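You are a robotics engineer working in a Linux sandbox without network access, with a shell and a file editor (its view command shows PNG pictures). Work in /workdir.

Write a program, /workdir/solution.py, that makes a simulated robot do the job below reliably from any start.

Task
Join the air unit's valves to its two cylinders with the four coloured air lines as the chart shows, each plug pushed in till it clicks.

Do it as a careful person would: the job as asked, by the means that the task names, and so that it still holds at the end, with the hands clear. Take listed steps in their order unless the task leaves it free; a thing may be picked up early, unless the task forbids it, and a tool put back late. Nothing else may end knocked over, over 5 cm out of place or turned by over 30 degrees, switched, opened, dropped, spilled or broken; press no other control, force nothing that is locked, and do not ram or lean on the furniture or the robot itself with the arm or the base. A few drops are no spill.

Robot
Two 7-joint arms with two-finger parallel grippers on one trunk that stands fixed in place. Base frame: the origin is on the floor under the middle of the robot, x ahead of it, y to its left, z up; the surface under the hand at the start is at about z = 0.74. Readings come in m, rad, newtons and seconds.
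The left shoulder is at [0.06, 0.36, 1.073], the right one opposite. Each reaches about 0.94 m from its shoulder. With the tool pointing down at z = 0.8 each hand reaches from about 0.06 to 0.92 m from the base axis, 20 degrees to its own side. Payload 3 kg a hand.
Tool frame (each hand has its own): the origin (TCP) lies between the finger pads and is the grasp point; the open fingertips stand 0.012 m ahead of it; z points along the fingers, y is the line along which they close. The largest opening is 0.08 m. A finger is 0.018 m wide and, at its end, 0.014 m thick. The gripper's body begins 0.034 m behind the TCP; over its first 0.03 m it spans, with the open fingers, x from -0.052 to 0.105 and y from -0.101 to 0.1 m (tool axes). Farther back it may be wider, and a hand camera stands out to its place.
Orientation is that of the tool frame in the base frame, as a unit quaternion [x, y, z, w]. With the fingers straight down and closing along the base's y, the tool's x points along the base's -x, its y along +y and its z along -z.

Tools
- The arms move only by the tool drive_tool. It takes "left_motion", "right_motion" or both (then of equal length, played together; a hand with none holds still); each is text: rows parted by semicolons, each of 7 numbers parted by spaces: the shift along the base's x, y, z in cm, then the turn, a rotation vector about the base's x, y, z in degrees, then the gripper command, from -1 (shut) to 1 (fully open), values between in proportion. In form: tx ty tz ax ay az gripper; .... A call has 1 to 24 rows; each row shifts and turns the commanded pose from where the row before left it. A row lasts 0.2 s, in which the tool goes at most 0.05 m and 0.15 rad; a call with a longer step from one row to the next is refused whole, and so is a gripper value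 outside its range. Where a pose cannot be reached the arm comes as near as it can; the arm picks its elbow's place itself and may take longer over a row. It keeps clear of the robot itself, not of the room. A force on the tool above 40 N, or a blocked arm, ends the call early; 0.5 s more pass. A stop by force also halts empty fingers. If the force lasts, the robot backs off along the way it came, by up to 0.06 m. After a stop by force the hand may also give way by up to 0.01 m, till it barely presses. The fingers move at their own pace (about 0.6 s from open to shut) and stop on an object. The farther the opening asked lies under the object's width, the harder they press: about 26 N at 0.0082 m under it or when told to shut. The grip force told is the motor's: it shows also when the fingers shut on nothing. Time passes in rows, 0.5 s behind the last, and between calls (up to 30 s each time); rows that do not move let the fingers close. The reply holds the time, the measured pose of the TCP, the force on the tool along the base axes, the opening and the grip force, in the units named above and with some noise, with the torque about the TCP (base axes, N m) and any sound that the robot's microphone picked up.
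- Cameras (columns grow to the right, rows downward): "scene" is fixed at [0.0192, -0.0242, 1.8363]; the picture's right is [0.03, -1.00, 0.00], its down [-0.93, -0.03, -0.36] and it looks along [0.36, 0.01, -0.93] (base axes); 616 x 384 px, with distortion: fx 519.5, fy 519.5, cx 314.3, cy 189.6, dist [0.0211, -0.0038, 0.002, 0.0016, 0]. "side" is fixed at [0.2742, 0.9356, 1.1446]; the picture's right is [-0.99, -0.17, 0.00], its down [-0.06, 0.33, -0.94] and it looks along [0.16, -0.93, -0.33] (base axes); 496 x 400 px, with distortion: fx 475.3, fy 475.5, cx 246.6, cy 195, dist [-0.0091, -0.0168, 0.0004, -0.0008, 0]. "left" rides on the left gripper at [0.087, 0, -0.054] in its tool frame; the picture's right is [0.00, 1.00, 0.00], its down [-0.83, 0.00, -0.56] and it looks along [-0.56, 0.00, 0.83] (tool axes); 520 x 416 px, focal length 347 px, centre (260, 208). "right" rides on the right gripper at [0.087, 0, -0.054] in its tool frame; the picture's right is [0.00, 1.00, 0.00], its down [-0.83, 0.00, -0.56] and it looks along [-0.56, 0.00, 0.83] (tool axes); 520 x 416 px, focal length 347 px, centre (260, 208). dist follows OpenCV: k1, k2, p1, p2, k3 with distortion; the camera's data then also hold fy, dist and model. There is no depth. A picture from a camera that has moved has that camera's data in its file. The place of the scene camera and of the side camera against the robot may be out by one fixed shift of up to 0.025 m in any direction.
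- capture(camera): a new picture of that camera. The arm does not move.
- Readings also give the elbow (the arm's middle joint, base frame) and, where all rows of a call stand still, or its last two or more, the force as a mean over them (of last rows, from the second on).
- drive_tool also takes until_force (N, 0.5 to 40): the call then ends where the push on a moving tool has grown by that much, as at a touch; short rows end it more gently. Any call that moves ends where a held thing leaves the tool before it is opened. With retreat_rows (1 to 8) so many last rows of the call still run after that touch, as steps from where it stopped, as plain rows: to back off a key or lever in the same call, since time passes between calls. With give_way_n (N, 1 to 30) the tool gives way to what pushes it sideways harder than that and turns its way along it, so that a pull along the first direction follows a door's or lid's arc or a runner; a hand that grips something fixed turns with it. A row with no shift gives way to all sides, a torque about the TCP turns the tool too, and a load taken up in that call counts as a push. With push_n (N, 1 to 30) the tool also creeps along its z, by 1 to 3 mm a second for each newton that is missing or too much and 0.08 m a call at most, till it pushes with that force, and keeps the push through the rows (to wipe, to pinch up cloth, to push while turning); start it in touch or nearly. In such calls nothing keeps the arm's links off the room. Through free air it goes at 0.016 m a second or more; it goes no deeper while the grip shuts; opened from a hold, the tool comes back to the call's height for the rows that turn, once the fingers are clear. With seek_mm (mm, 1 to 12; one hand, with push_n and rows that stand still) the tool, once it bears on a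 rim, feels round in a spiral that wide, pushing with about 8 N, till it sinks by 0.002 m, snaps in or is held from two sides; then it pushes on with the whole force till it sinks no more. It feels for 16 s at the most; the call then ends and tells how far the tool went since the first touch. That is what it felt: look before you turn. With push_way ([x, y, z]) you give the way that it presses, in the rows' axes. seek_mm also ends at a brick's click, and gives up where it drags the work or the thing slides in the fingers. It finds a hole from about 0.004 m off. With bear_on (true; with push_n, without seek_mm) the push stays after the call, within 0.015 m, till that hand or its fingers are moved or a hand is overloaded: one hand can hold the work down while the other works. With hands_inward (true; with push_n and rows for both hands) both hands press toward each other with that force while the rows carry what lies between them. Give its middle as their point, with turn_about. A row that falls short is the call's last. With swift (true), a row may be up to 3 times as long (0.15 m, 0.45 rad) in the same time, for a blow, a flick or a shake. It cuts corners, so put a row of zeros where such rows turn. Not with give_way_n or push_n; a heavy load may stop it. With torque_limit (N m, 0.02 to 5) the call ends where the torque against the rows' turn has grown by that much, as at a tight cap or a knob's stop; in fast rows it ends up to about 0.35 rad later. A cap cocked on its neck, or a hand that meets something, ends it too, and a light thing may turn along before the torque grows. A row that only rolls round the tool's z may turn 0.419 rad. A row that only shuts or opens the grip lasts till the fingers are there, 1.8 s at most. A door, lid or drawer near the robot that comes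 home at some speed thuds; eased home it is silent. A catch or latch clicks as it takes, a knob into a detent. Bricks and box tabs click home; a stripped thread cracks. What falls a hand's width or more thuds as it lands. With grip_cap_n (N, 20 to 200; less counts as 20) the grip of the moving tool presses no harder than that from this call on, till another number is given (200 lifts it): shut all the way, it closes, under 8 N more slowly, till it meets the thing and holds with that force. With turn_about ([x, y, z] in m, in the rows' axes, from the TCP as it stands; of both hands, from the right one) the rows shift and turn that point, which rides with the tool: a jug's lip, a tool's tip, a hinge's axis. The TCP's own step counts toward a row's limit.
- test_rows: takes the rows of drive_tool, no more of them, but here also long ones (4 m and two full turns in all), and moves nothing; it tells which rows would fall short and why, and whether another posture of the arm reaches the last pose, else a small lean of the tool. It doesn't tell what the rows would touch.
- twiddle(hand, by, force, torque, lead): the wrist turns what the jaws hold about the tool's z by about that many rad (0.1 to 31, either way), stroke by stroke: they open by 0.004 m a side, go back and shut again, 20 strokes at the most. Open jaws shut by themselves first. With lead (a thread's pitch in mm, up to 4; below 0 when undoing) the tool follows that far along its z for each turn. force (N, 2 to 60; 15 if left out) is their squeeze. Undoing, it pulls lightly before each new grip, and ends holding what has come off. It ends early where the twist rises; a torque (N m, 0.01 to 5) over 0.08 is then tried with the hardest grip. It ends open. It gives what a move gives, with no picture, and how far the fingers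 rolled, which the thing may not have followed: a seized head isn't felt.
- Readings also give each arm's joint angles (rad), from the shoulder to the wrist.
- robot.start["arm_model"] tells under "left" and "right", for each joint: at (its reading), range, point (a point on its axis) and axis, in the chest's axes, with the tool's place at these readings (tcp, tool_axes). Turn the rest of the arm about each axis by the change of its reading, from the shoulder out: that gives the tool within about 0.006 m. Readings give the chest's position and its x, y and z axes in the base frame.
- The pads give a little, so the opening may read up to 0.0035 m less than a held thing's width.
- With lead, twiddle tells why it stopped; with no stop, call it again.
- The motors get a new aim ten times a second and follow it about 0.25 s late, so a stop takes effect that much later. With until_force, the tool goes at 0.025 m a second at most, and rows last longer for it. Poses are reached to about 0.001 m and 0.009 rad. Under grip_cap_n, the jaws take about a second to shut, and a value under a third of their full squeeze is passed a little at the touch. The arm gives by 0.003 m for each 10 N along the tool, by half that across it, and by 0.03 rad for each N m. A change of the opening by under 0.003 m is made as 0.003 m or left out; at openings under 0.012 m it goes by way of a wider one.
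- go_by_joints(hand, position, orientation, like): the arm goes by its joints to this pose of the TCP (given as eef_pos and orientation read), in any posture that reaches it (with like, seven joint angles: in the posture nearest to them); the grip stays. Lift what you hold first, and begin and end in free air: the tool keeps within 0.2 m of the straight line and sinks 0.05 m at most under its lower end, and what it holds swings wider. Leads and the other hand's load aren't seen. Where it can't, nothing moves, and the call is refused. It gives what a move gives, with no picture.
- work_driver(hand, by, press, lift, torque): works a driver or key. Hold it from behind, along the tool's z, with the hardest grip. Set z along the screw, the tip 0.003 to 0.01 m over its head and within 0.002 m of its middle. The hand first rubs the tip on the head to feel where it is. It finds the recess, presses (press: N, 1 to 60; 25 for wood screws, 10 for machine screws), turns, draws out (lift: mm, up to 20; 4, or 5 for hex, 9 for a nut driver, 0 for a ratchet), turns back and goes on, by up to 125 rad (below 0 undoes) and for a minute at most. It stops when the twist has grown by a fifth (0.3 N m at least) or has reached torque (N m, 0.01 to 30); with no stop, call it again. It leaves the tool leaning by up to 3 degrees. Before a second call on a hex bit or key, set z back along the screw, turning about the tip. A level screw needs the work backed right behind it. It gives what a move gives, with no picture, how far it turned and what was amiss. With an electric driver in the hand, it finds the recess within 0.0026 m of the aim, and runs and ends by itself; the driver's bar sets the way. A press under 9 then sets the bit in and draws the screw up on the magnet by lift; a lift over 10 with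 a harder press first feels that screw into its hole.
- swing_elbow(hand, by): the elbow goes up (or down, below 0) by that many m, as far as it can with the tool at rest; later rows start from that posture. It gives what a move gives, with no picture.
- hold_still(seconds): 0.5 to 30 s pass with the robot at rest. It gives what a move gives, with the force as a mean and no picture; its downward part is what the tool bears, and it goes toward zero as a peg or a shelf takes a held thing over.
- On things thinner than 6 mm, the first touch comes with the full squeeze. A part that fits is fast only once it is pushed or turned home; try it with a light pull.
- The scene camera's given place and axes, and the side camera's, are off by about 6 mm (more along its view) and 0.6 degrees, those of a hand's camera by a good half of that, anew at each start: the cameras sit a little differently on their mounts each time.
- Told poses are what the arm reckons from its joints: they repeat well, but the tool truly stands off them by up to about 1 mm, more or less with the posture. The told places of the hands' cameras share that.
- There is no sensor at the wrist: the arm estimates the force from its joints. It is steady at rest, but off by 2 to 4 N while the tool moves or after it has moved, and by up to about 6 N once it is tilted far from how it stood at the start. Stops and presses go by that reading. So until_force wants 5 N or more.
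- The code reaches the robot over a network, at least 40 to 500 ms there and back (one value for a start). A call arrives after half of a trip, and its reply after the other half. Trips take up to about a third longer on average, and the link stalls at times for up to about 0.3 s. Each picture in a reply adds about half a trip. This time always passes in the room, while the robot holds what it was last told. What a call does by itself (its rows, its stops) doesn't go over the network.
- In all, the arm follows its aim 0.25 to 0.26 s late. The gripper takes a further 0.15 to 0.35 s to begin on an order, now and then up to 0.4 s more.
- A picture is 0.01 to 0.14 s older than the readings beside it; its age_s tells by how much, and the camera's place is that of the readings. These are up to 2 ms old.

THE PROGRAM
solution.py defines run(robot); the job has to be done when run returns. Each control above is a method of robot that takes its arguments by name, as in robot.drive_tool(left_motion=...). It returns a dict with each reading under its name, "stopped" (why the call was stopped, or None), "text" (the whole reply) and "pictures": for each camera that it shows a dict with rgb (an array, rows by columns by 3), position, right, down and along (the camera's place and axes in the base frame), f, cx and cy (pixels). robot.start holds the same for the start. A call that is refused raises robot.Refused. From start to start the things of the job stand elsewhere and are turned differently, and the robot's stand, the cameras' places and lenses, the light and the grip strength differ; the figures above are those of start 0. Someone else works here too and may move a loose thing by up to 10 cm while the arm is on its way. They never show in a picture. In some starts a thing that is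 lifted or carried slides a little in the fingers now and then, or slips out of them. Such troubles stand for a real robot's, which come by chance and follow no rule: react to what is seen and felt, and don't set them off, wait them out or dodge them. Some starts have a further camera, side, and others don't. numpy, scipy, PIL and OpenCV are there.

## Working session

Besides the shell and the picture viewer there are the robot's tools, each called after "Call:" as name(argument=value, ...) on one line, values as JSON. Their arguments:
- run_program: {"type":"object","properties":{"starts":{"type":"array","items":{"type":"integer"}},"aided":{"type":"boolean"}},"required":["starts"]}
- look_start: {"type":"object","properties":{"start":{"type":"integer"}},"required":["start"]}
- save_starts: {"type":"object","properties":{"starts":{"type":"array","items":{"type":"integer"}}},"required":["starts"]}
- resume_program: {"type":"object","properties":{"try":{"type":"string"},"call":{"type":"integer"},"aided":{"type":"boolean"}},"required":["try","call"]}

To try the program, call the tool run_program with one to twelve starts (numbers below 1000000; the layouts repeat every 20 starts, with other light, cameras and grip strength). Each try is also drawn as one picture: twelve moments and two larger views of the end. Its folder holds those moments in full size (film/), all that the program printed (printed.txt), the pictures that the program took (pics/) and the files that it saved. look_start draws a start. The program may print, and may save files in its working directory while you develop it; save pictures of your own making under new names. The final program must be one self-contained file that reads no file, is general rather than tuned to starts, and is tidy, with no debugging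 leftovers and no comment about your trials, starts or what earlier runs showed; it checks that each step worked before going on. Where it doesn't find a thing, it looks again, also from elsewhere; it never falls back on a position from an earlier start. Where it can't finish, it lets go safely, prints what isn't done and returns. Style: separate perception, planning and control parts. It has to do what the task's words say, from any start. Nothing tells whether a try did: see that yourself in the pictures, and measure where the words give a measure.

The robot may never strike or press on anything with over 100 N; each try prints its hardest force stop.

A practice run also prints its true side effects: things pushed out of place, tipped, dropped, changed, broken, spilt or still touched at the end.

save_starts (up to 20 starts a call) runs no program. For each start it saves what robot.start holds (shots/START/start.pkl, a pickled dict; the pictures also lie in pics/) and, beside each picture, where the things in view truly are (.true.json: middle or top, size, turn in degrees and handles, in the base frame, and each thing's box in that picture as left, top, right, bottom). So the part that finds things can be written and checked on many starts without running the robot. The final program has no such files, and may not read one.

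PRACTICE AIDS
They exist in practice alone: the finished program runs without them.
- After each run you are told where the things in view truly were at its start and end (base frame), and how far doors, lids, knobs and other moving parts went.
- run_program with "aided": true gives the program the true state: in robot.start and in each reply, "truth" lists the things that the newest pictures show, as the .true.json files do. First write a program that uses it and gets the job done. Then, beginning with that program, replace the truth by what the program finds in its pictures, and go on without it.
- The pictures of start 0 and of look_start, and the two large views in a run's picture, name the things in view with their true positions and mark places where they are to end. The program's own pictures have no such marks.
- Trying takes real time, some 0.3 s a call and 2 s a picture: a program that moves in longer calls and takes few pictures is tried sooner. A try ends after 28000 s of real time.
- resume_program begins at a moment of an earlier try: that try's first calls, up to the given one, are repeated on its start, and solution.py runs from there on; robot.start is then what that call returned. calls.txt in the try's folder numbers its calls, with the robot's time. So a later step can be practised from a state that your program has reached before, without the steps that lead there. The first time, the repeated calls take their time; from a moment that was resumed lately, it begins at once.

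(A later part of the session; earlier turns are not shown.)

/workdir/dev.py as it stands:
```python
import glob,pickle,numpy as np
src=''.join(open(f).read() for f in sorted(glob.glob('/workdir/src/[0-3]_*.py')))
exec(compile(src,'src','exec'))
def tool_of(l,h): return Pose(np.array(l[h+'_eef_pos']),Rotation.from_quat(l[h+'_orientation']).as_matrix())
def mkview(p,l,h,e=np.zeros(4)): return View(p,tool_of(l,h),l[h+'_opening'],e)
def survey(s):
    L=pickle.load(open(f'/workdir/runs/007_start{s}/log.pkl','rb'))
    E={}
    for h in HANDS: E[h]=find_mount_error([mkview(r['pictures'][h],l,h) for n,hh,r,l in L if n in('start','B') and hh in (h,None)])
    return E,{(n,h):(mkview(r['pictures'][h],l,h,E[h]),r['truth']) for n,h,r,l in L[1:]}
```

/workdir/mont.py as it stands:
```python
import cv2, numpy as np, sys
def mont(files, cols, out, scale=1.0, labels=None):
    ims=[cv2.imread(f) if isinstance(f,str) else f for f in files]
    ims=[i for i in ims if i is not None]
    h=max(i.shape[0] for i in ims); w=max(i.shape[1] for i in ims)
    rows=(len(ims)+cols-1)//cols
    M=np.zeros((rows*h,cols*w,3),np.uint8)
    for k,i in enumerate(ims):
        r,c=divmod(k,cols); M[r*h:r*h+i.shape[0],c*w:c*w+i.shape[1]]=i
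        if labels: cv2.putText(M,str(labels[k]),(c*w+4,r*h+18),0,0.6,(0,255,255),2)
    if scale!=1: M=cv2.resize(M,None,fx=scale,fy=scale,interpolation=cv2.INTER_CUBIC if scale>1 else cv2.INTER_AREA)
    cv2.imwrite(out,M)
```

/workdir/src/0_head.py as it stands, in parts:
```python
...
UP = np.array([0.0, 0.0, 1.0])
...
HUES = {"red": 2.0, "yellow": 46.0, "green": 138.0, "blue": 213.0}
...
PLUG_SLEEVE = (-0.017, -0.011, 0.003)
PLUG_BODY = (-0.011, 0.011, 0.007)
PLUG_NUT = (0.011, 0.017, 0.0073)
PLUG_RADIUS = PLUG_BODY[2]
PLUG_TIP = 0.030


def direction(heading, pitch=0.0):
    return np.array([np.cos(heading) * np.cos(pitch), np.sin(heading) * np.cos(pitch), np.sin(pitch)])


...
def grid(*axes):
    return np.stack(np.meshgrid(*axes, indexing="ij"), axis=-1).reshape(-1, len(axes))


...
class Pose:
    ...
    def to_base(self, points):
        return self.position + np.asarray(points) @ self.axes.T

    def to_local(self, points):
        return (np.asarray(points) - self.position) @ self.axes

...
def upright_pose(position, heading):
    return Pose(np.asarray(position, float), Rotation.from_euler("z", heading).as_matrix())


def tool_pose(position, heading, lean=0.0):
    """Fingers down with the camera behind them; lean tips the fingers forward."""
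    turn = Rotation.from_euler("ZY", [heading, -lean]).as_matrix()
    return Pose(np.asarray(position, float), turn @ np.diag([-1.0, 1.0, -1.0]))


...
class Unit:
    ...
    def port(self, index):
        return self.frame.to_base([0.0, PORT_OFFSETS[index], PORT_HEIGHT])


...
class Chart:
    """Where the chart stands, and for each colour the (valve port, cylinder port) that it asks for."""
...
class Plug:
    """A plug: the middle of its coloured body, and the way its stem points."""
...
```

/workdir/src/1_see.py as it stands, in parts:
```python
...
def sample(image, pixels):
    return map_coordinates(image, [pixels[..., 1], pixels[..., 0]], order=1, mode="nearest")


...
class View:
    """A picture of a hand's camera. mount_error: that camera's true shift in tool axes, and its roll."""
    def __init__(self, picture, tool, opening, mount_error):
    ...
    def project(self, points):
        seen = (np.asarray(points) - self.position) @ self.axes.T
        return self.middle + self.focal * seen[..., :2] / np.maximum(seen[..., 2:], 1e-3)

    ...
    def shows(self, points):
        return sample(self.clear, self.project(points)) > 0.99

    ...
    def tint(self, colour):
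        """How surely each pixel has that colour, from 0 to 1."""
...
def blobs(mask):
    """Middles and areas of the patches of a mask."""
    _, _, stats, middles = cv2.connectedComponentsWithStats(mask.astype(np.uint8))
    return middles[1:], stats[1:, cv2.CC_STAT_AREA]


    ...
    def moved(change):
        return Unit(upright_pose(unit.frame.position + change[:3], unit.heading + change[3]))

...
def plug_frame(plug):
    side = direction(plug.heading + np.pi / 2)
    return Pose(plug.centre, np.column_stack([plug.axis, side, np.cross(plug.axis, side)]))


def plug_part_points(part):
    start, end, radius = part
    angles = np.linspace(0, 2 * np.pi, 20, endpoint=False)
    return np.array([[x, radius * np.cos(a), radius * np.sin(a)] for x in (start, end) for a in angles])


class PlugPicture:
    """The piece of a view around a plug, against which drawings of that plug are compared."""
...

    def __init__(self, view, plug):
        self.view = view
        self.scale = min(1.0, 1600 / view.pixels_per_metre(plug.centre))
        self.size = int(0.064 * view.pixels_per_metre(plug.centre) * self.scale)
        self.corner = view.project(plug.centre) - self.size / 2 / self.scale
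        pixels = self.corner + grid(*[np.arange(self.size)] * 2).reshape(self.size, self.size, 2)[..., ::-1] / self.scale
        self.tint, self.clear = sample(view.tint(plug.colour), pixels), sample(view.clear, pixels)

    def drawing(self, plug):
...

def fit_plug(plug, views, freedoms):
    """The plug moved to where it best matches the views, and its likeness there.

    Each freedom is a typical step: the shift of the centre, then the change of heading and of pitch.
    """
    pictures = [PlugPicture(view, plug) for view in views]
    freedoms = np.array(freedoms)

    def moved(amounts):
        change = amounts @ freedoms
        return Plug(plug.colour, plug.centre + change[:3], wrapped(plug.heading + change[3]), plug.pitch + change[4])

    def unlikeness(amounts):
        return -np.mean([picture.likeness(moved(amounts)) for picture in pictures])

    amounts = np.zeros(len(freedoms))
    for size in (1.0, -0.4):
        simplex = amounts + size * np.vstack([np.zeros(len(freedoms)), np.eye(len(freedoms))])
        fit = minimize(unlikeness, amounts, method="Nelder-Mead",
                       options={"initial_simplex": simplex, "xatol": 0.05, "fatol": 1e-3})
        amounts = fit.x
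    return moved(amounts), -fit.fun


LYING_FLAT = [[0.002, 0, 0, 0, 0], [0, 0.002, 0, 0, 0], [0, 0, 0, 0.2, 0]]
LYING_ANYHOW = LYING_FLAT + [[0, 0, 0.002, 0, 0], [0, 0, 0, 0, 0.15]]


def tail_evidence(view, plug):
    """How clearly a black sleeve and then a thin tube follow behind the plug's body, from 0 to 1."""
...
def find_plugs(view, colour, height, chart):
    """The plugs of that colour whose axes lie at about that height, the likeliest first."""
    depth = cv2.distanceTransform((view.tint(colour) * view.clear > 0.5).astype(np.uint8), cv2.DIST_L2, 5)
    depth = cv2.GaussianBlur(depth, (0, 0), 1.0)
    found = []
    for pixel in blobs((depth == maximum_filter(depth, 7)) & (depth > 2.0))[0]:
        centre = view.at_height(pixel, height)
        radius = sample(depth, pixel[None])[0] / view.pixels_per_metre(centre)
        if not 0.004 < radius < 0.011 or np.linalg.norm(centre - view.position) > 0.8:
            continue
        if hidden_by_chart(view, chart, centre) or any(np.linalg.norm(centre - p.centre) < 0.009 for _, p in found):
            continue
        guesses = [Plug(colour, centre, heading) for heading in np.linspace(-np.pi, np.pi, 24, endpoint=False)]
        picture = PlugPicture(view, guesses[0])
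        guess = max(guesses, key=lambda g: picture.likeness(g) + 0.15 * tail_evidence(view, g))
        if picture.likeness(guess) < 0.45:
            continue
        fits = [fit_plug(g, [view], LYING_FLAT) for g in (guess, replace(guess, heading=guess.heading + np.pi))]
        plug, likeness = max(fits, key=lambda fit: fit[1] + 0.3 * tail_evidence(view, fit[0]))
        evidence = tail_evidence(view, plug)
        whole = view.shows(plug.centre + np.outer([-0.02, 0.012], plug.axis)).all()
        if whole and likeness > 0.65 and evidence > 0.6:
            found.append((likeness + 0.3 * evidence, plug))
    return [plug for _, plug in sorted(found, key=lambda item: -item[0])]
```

```bash
cd /workdir; cat >> src/1_see.py <<'E'
def find_held_plug(view, expected):
    """The plug between the fingers, which can have slid or tipped only along the pads; None if it isn't there."""
    forward = direction(expected.heading)
    freedoms = [[*0.002 * forward, 0, 0], [*0.002 * UP, 0, 0], [0, 0, 0, 0, 0.12],
                [*0.0005 * direction(expected.heading + np.pi / 2), 0, 0]]
    guesses = [replace(expected, centre=expected.centre + shift * forward) for shift in np.arange(-0.012, 0.0121, 0.003)]
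    picture = PlugPicture(view, expected, between_fingers=True)
    plug, likeness = fit_plug(max(guesses, key=picture.likeness), [picture], freedoms)
    return plug if likeness > 0.6 else None


def plug_in_port(unit, port, colour, gap=0.0):
    forward = direction(unit.heading)
    return Plug(colour, unit.port(port) - (PLUG_NUT[1] + gap) * forward, unit.heading)


def find_port_gap(view, unit, port, colour):
    """How far the plug of that colour in that port stands out from fully home; None if none is seen there."""
    home = plug_in_port(unit, port, colour)
    if not view.shows([home.centre])[0]:
        return None
    picture = PlugPicture(view, home)
    guess = max((plug_in_port(unit, port, colour, gap) for gap in np.arange(0, 0.0121, 0.003)), key=picture.likeness)
    freedoms = [[*0.002 * direction(unit.heading + turn), 0, 0] for turn in (0, np.pi / 2)]
    plug, likeness = fit_plug(guess, [picture], freedoms)
    along, across, _ = plug_frame(home).to_local(plug.centre)
    return -along if likeness > 0.55 and abs(across) < 0.005 and -0.014 < along < 0.006 else None


# ---- The tubes ------------------------------------------------------------------------

def trace_tube(view, plug, table):
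    """Follows the tube from a lying plug. Returns points along it and how far it has turned to the left."""
    step, bends = 0.007, np.radians(np.arange(-40, 41, 4))
    turns = grid(bends, bends[::2])
    point, heading = plug.centre + PLUG_SLEEVE[0] * plug.axis, plug.heading + np.pi
    points = [point]
    while len(points) * step < TUBE_LENGTH:
        headings = heading + turns[:, :1] + turns[:, 1:] * np.repeat([0, 1, 2], 2)
        ahead = point + np.cumsum(step / 2 * np.stack([np.cos(headings), np.sin(headings), 0 * headings], -1), axis=1)
        ahead[..., 2] = max(table + 0.002, point[2] - 0.001)
        tints = sample(view.tint(plug.colour) * view.clear, view.project(ahead)).mean(1)
        best = np.argmax(tints - 0.25 * turns[:, 0] ** 2 - 0.15 * np.diff(turns)[:, 0] ** 2)
        if tints[best] < 0.1:
            break
        point, heading = ahead[best, 1], headings[best, 1]
        points.append(point)
    return np.array(points), heading - plug.heading - np.pi


def lies_under(view, colour, points, other_colour, other_points):
    """Whether the other line is seen on top where the two cross."""
    own, other = (np.linspace(p[:-1], p[1:], 5, endpoint=False).reshape(-1, 3) for p in (points, other_points))
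    if not len(own) or not len(other):
        return False
    crossing = view.project(own[np.linalg.norm(own[:, None, :2] - other[:, :2], axis=2).min(1) < 0.0025])
    lead = sample(view.tint(other_colour), crossing) - sample(view.tint(colour), crossing)
    return len(lead) > 0 and lead.max() > 0.3 and lead.mean() > 0


def litter(view, points, plug):
    """The share of these points of the table where some line lies, apart from that plug."""
    pixels = view.project(points)
    body = view.project(plug_frame(plug).to_base(1.2 * plug_part_points(PLUG_BODY)))
    hidden = cv2.fillConvexPoly(np.zeros_like(view.clear), cv2.convexHull(np.rint(body).astype(np.int32)), 1)
    tints = np.max([sample(view.tint(colour), pixels) for colour in HUES], axis=0)
    return float(np.mean(tints * sample(view.clear, pixels) * (1 - sample(hidden, pixels))))


E
python3 - <<'E'
s=open('src/1_see.py').read()
s=s.replace('''    def __init__(self, view, plug):
        self.view = view
''','''    def __init__(self, view, plug, between_fingers=False):
        self.view = view
''')
s=s.replace('''        self.tint, self.clear = sample(view.tint(plug.colour), pixels), sample(view.clear, pixels)
''','''        self.tint = sample(view.tint(plug.colour), pixels)
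        self.clear = pixels[..., 1] < len(view.grey) - 1 if between_fingers else sample(view.clear, pixels)
''')
s=s.replace('''def fit_plug(plug, views, freedoms):
    """The plug moved to where it best matches the views, and its likeness there.''','''def fit_plug(plug, picture, freedoms):
    """The plug moved to where it best matches the picture, and its likeness there.''')
s=s.replace('''    pictures = [PlugPicture(view, plug) for view in views]
''','')
s=s.replace("return -np.mean([picture.likeness(moved(amounts)) for picture in pictures])","return -picture.likeness(moved(amounts))")
s=s.replace('''LYING_FLAT = [[0.002, 0, 0, 0, 0], [0, 0.002, 0, 0, 0], [0, 0, 0, 0.2, 0]]
LYING_ANYHOW = LYING_FLAT + [[0, 0, 0.002, 0, 0], [0, 0, 0, 0, 0.15]]


''','')
s=s.replace("fits = [fit_plug(g, [view], LYING_FLAT) for","fits = [fit_plug(g, picture, lying_flat) for")
s=s.replace('''    found = []
    for pixel in blobs((depth == maximum_filter(depth, 7))''','''    lying_flat = [[0.002, 0, 0, 0, 0], [0, 0.002, 0, 0, 0], [0, 0, 0, 0.2, 0]]
    found = []
    for pixel in blobs((depth == maximum_filter(depth, 7))''')
s=s.replace("[picture], freedoms)","picture, freedoms)")
s=s.replace("    turns = grid(bends, bends[::2])\n","    turns, tint = grid(bends, bends[::2]), view.tint(plug.colour) * view.clear\n").replace("sample(view.tint(plug.colour) * view.clear, view.project(ahead))","sample(tint, view.project(ahead))")
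open('src/1_see.py','w').write(s)
s=open('src/0_head.py').read()
s=s.replace("PLUG_TIP = 0.030\n","PLUG_TIP = 0.030\nTUBE_LENGTH = 0.29\n")
open('src/0_head.py','w').write(s)
E
cat > t9.py <<'E'
from dev import *
from mont import mont
import json
U=json.load(open('v/units.json'))
ims=[];lab=[]
for d in sorted(glob.glob('runs/00[789]_start*')):
    s=int(d.split('start')[1])
    for f in ('002_left','003_right'):
        j=json.load(open(f'{d}/pics/{f}.json')); j=j.get('camera',j); j['rgb']=cv2.imread(f'{d}/pics/{f}.png')[...,::-1]
        h=f[4:]; v=View(j,tool_pose([0.33,0.3 if h=='left' else -0.3,1.1],0),0.08,np.zeros(4))
        ch=Chart(upright_pose([2,0,0.74],0),{})
        im=cv2.resize((np.clip(v.rgb,0,1)*255).astype(np.uint8)[:300,:,::-1],None,fx=1.5,fy=1.5); T={}; out=[]
        for c in (('red','yellow') if h=='left' else ('blue','green')):
            for p in find_plugs(v,c,0.747,ch):
                P,turn=trace_tube(v,p,0.74); out.append((c[0],len(P),round(np.degrees(turn)))); T[c]=max(P,T.get(c,P),key=len)
                for q in v.project(P): cv2.circle(im,(int(q[0]*1.5+.75),int(q[1]*1.5+.75)),1,(0,0,0),-1)
        un=[(a,b) for a in T for b in T if a!=b and lies_under(v,a,T[a],b,T[b])]
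        print(s,h,out,un)
        if un or (s%20,h) in ((11,'left'),(18,'left'),(12,'left'),(5,'right'),(14,'right'),(9,'left')): ims.append(im); lab.append(s)
mont(ims[:8],2,'v/a.png',1,lab)
E
python3 t9.py
```

```text
20 left [('r', 42, -176), ('r', 42, 184), ('y', 42, -184), ('y', 42, 184)] []
20 right [('b', 42, 180), ('b', 42, -184), ('g', 16, -4), ('g', 14, 0)] []
21 left [('r', 42, 180), ('r', 42, -184), ('y', 42, -184), ('y', 42, 184)] []
21 right [('b', 42, 196), ('b', 42, -172), ('g', 18, 32), ('g', 21, -80)] []
22 left [('r', 42, 184), ('r', 42, -180), ('y', 42, 180), ('y', 42, -184)] []
22 right [('b', 9, 4), ('b', 15, -8), ('g', 18, 32), ('g', 12, 16)] []
23 left [('r', 42, 180), ('r', 42, -184), ('y', 42, 180), ('y', 42, -184)] []
23 right [('b', 42, 180), ('b', 42, -184), ('g', 42, 176), ('g', 42, -188)] []
24 left [('r', 42, 168), ('r', 42, -200), ('y', 42, 188), ('y', 42, -180)] []
24 right [('b', 42, -160), ('b', 42, 196), ('g', 42, 176), ('g', 42, -184)] []
25 left [('r', 42, 184), ('r', 42, -180), ('y', 17, -12), ('y', 18, 56)] []
25 right [('b', 30, -172), ('b', 11, -4), ('g', 42, 180), ('g', 42, -180)] []
26 left [('r', 42, 180), ('r', 42, -184), ('y', 42, 188), ('y', 42, -180)] []
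26 right [('b', 42, 184), ('b', 42, -180), ('g', 42, -180), ('g', 42, 180)] []
27 left [('r', 42, 184), ('r', 42, -180), ('y', 42, 160), ('y', 42, -200)] []
27 right [('b', 42, 184), ('b', 42, -180), ('g', 42, 180), ('g', 42, -184)] []
28 left [('r', 42, -176), ('r', 42, 184), ('y', 42, -180), ('y', 42, 184)] []
28 right [('b', 21, 80), ('b', 17, -16), ('g', 42, 180), ('g', 42, -188)] []
29 left [('r', 42, -196), ('r', 42, 188), ('y', 42, -180), ('y', 42, 184)] []
29 right [('b', 42, 168), ('b', 42, -200), ('g', 42, 176), ('g', 42, -184)] []
30 left [('r', 42, -176), ('r', 42, 184), ('y', 42, -180), ('y', 42, 188)] []
30 right [('b', 42, 184), ('b', 42, -180), ('g', 42, 180), ('g', 42, -184)] []
31 left [('r', 42, -184), ('r', 42, 180), ('y', 42, -180), ('y', 42, 184)] [('red', 'yellow')]
31 right [('b', 42, -184), ('b', 42, 180), ('g', 42, -184), ('g', 42, 188)] []
32 left [('r', 42, 180), ('r', 42, -184), ('y', 42, 180), ('y', 42, -200)] []
32 right [('b', 15, 0), ('b', 17, -12)] []
33 left [('r', 42, 180), ('r', 42, -184), ('y', 42, 180), ('y', 42, -184)] []
33 right [('b', 42, -180), ('b', 42, 184), ('g', 42, -184), ('g', 42, 180)] []
34 left [('r', 42, 180), ('r', 42, -180), ('y', 14, 48), ('y', 16, -32)] []
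34 right [('b', 42, -184), ('b', 42, 180), ('g', 42, -180), ('g', 42, 184)] []
35 left [('r', 42, -180), ('r', 42, 184), ('y', 42, -184), ('y', 42, 180)] []
35 right [('b', 19, 36), ('b', 16, 0), ('g', 13, -8), ('g', 12, 12)] []
36 left [('r', 42, 188), ('r', 42, -184), ('y', 42, 184), ('y', 42, -180)] []
36 right [('b', 42, 180), ('b', 42, -184), ('g', 42, 184), ('g', 42, -180)] []
37 left [('r', 42, 184), ('r', 42, -184), ('y', 42, 180), ('y', 42, -180)] []
37 right [('b', 42, -148), ('b', 42, 208), ('g', 42, 176), ('g', 42, -184)] []
38 left [('r', 33, -220), ('r', 8, -80), ('y', 42, -180), ('y', 42, 188)] []
38 right [('b', 42, -176), ('b', 42, 188), ('g', 42, -180), ('g', 42, 180)] []
39 left [('r', 42, -176), ('r', 42, 188), ('y', 42, 188), ('y', 42, -184)] []
39 right [('b', 42, -180), ('b', 42, 184), ('g', 24, 116), ('g', 16, -12)] []
41 left [('r', 42, 180), ('r', 42, -188), ('y', 42, -180), ('y', 42, 184)] []
41 right [('b', 42, 196), ('b', 42, -172), ('g', 22, -96), ('g', 19, 64)] []
47 left [('r', 42, -176), ('r', 42, 188), ('y', 42, 172), ('y', 42, -196)] []
47 right [('b', 42, 184), ('b', 42, -180)] []
49 left [('r', 42, -200), ('r', 42, 196), ('y', 42, 184), ('y', 42, -180)] []
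49 right [('b', 42, 164), ('b', 42, -188), ('g', 42, 176), ('g', 42, -180)] []
50 left [('r', 42, -180), ('r', 42, 184), ('y', 42, -180), ('y', 42, 184)] []
50 right [('b', 42, -180), ('b', 42, 180), ('g', 42, 180), ('g', 42, -184)] []
51 left [('r', 42, 180), ('r', 42, -184), ('y', 42, -180), ('y', 42, 184)] [('red', 'yellow')]
51 right [('b', 42, 180), ('b', 42, -184), ('g', 42, -180), ('g', 42, 180)] []
57 left [('r', 42, 180), ('r', 42, -184), ('y', 42, 180), ('y', 42, -180)] []
57 right [('b', 42, -148), ('b', 42, 208), ('g', 42, 180), ('g', 42, -188)] []
```

View /workdir/v/a.png

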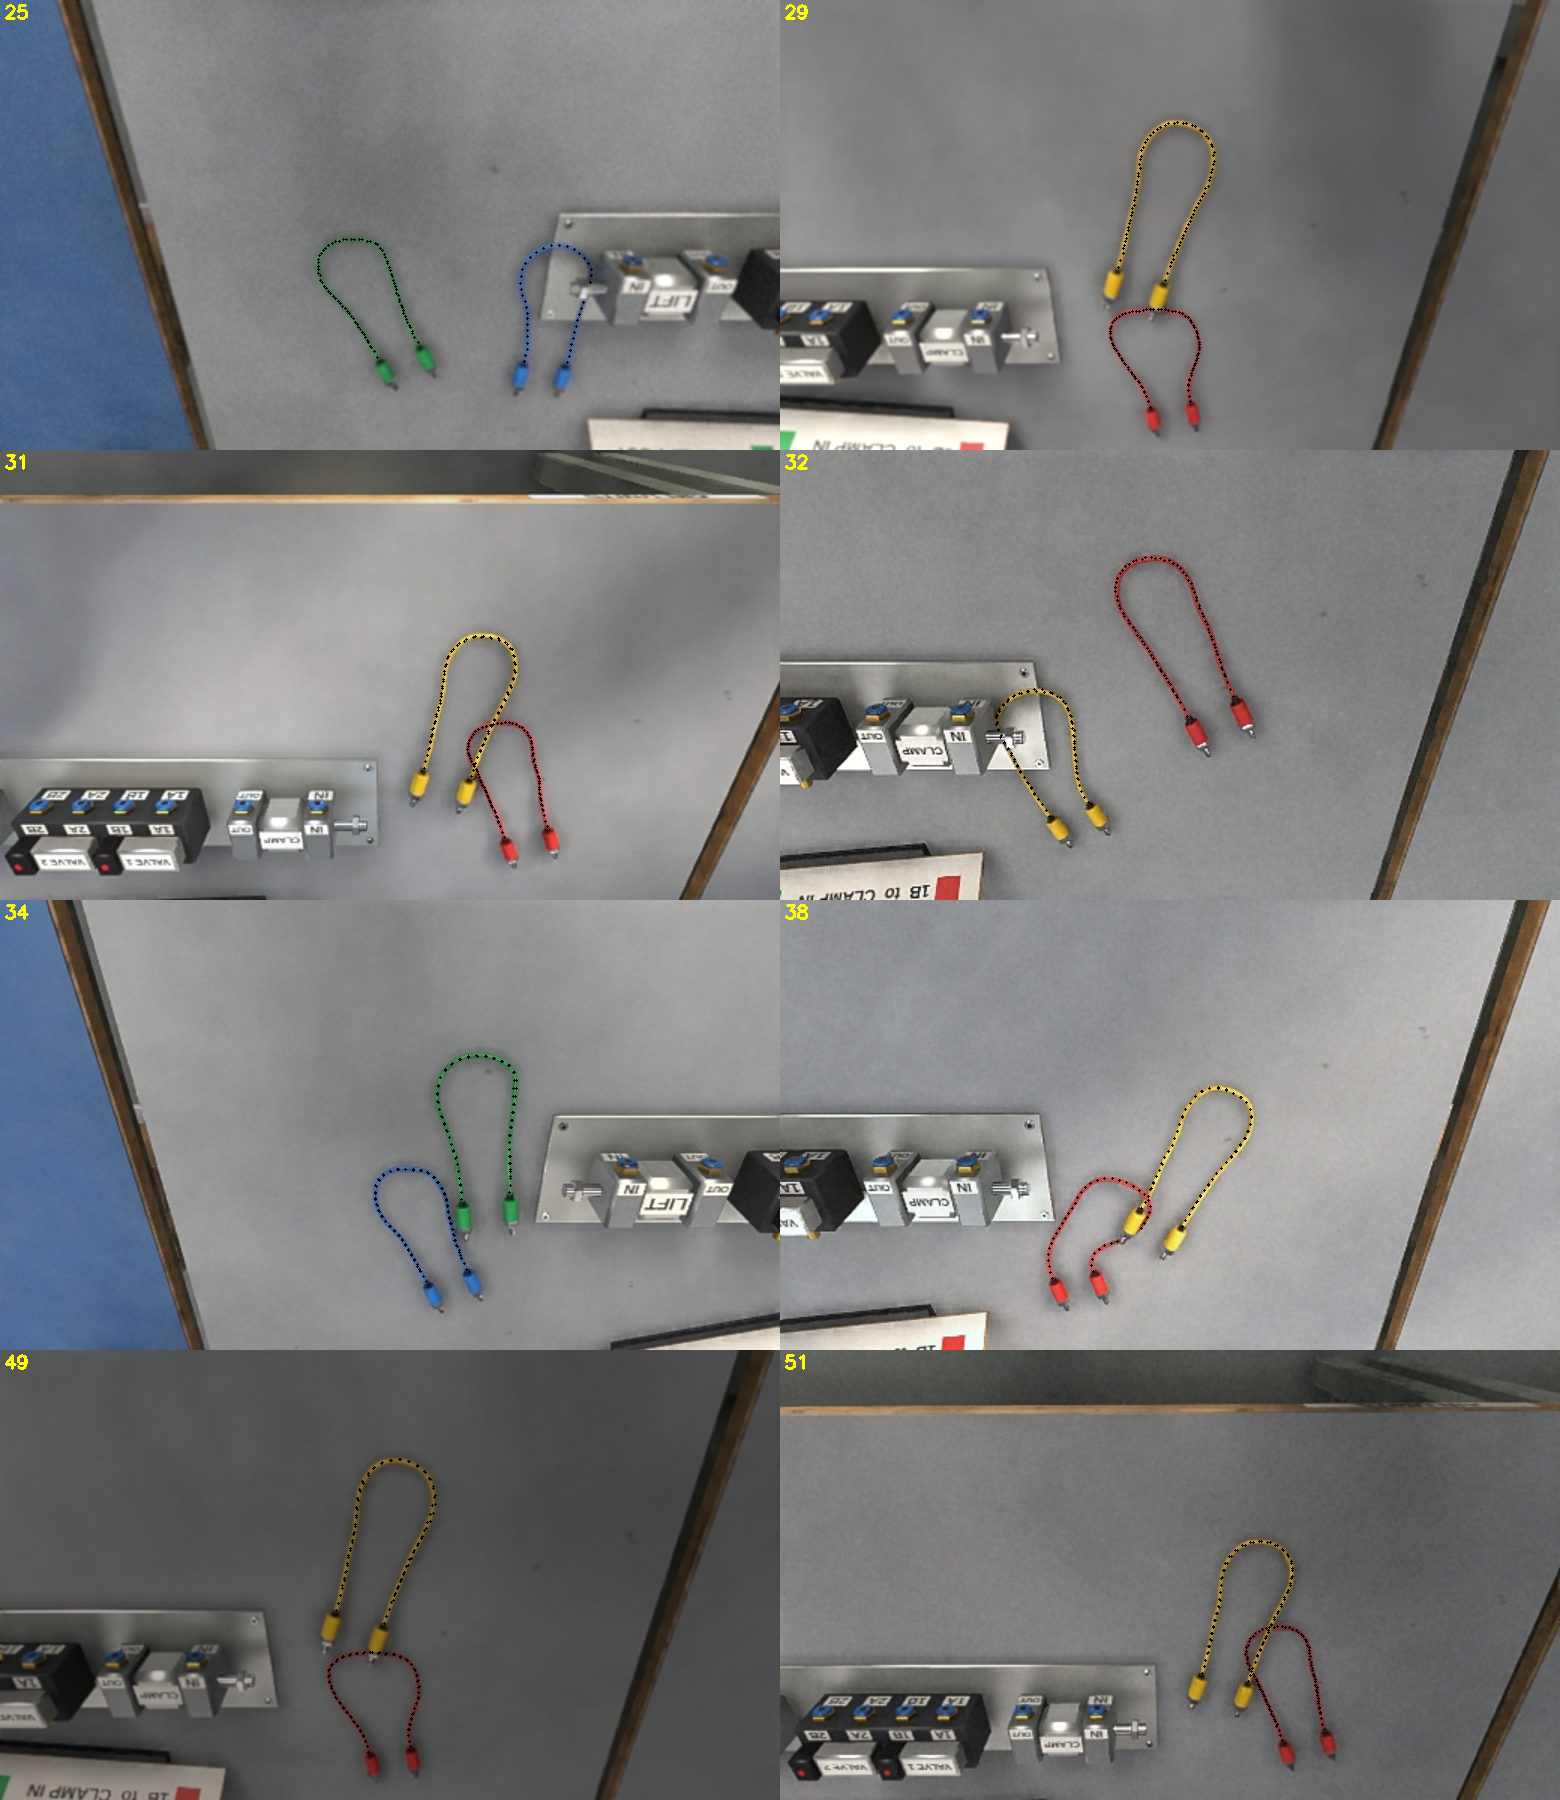

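```bash
cd /workdir && ls && cat src/0_head.py && cat src/3_act.py
```

```text
base.py
dev.py
exp1.py
exp2.py
exp3.py
exp4.py
exp5.py
expA.py
expB.py
fing.py
geo.py
m1.py
mont.py
padfit.py
pics
runs
shots
show.py
solution.py
src
st1.py
start0
t1.py
t2.py
t3.py
t4.py
t5.py
t6.py
t7.py
t8.py
t9.py
v
"""Joins the air unit's valves to its cylinders with the four coloured air lines, as the chart shows.

Lengths are in metres and angles in radians, in the base frame unless a name says otherwise.
"""
from dataclasses import dataclass, replace
from itertools import combinations

import cv2
import numpy as np
from scipy.ndimage import map_coordinates, maximum_filter
from scipy.optimize import least_squares, minimize
from scipy.spatial.transform import Rotation

HANDS = ("left", "right")
UP = np.array([0.0, 0.0, 1.0])
NOMINAL_TABLE = 0.74
HUES = {"red": 2.0, "yellow": 46.0, "green": 138.0, "blue": 213.0}

# The unit's ports from left to right, and their places along its front.
PORT_NAMES = ("CLAMP IN", "CLAMP OUT", "1A", "1B", "2A", "2B", "LIFT OUT", "LIFT IN")
PORT_OFFSETS = np.array([0.196, 0.128, 0.057, 0.019, -0.019, -0.057, -0.128, -0.196])
PORT_HEIGHT = 0.042
VALVE_PORTS = (2, 3, 4, 5)

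# The chart draws the same row of ports as coloured dots. Its sheet leans back; the outline is
# given from the point on the table under the middle of that row.
CHART_DOTS = 0.87 * PORT_OFFSETS
CHART_DOT_HEIGHT = 0.166
CHART_SHEET = np.array([[-0.09, -0.212, 0.0], [-0.09, 0.212, 0.0], [0.064, 0.212, 0.27], [0.064, -0.212, 0.27]])

# A plug along its axis, from the middle of its coloured body: (from, to, radius).
PLUG_SLEEVE = (-0.017, -0.011, 0.003)
PLUG_BODY = (-0.011, 0.011, 0.007)
PLUG_NUT = (0.011, 0.017, 0.0073)
PLUG_RADIUS = PLUG_BODY[2]
PLUG_TIP = 0.030
TUBE_LENGTH = 0.29


def direction(heading, pitch=0.0):
    return np.array([np.cos(heading) * np.cos(pitch), np.sin(heading) * np.cos(pitch), np.sin(pitch)])


def wrapped(angle):
    return (angle + np.pi) % (2 * np.pi) - np.pi


def grid(*axes):
    return np.stack(np.meshgrid(*axes, indexing="ij"), axis=-1).reshape(-1, len(axes))


@dataclass(frozen=True)
class Pose:
    """A frame: its origin, and its axes as the columns of a matrix."""
    position: np.ndarray
    axes: np.ndarray

    def to_base(self, points):
        return self.position + np.asarray(points) @ self.axes.T

    def to_local(self, points):
        return (np.asarray(points) - self.position) @ self.axes

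    @property
    def heading(self):
        """The way the frame faces, taken from its y axis, which points to its left."""
        return np.arctan2(-self.axes[0, 1], self.axes[1, 1])


def upright_pose(position, heading):
    return Pose(np.asarray(position, float), Rotation.from_euler("z", heading).as_matrix())


def tool_pose(position, heading, lean=0.0):
    """Fingers down with the camera behind them; lean tips the fingers forward."""
    turn = Rotation.from_euler("ZY", [heading, -lean]).as_matrix()
    return Pose(np.asarray(position, float), turn @ np.diag([-1.0, 1.0, -1.0]))


@dataclass(frozen=True)
class Unit:
    """The air unit. Its frame lies on the table under the middle of the port faces, x into the ports."""
    frame: Pose

    @property
    def table(self):
        return self.frame.position[2]

    @property
    def heading(self):
        return self.frame.heading

    def port(self, index):
        return self.frame.to_base([0.0, PORT_OFFSETS[index], PORT_HEIGHT])


@dataclass(frozen=True)
class Chart:
    """Where the chart stands, and for each colour the (valve port, cylinder port) that it asks for."""
    frame: Pose
    lines: dict


@dataclass(frozen=True)
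class Plug:
    """A plug: the middle of its coloured body, and the way its stem points."""
    colour: str
    centre: np.ndarray
    heading: float
    pitch: float = 0.0

    @property
    def axis(self):
        return direction(self.heading, self.pitch)


# ======================================================================================
# Control
# ======================================================================================

class Setback(Exception):
    """A step did not work; the message says what was seen or felt."""


def turn_between(start, end):
    return Rotation.from_matrix(end.axes @ start.axes.T).as_rotvec()


def steps_between(start, end, speed):
    """Equal (shift, turn) steps of one row each; the turn goes the short way round."""
    shift, turn = end.position - start.position, turn_between(start, end)
    count = int(np.ceil(max(np.linalg.norm(shift) / (speed * Arms.ROW_SECONDS), np.linalg.norm(turn) / 0.13, 1)))
    return [np.r_[shift, turn] / count] * count


class Arms:
    """Both arms with their grippers and cameras."""
    ROW_SECONDS = 0.2
    ROWS_PER_CALL = 24
    ROWS_PER_SWING = 5
    FULL_OPENING = 0.08

    def __init__(self, robot):
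        self.robot = robot
        self.reading = robot.start
        self.asked_opening = {hand: self.FULL_OPENING for hand in HANDS}
        self.mount_error = {hand: np.zeros(4) for hand in HANDS}

    def pose(self, hand):
        return Pose(np.array(self.reading[f"{hand}_eef_pos"]),
                    Rotation.from_quat(self.reading[f"{hand}_orientation"]).as_matrix())

    def opening(self, hand):
        return self.reading[f"{hand}_opening"]

    def snapshot(self, hand):
        """A new picture with the readings that belong to it."""
        return self.robot.capture(camera=hand)["pictures"][hand], self.pose(hand), self.opening(hand)

    def look(self, hand):
        return View(*self.snapshot(hand), self.mount_error[hand])

    def drive(self, steps, **options):
        """Plays each hand's steps, all hands together. Returns why that ended early, or None."""
        count = max(map(len, steps.values()))
        for first in range(0, count, self.ROWS_PER_CALL):
            motions = {}
            for hand, own in steps.items():
                rows = (own + [np.zeros(6)] * count)[first:min(first + self.ROWS_PER_CALL, count)]
                grip = 2 * self.asked_opening[hand] / self.FULL_OPENING - 1
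                motions[f"{hand}_motion"] = "; ".join(
                    " ".join(f"{value:.4f}" for value in (*row[:3] * 100, *np.degrees(row[3:]), grip)) for row in rows)
            self.reading = self.robot.drive_tool(**motions, **options)
            if self.reading["stopped"]:
                return self.reading["stopped"]
        return None

    def follow(self, routes, speed=0.22, settle=0, steady=False, **options):
        """Takes each hand through its poses. Returns why that ended early, or None.

        With steady, each change of speed is spread over one swing of a hanging line, which keeps it calm.
        """
        steps = {}
        for hand, route in routes.items():
            own = [step for leg in zip([self.pose(hand), *route], route) for step in steps_between(*leg, speed)]
            if steady:
                spread = np.ones(self.ROWS_PER_SWING) / self.ROWS_PER_SWING
                own = list(np.apply_along_axis(np.convolve, 0, np.array(own), spread))
            steps[hand] = own + [np.zeros(6)] * settle
        return self.drive(steps, **options)

    def go(self, hand, *route, **options):
        """Like follow, for one hand that has to arrive."""
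        stopped = self.follow({hand: route}, **options)
        miss = np.linalg.norm(self.pose(hand).position - route[-1].position)
        if stopped or miss > 0.008:
            raise Setback(f"the {hand} hand ended {miss:.3f} m short ({stopped or 'out of reach'})")

    def set_opening(self, hand, opening):
        self.asked_opening[hand] = opening
        self.drive({hand: [np.zeros(6)] * 3})
```

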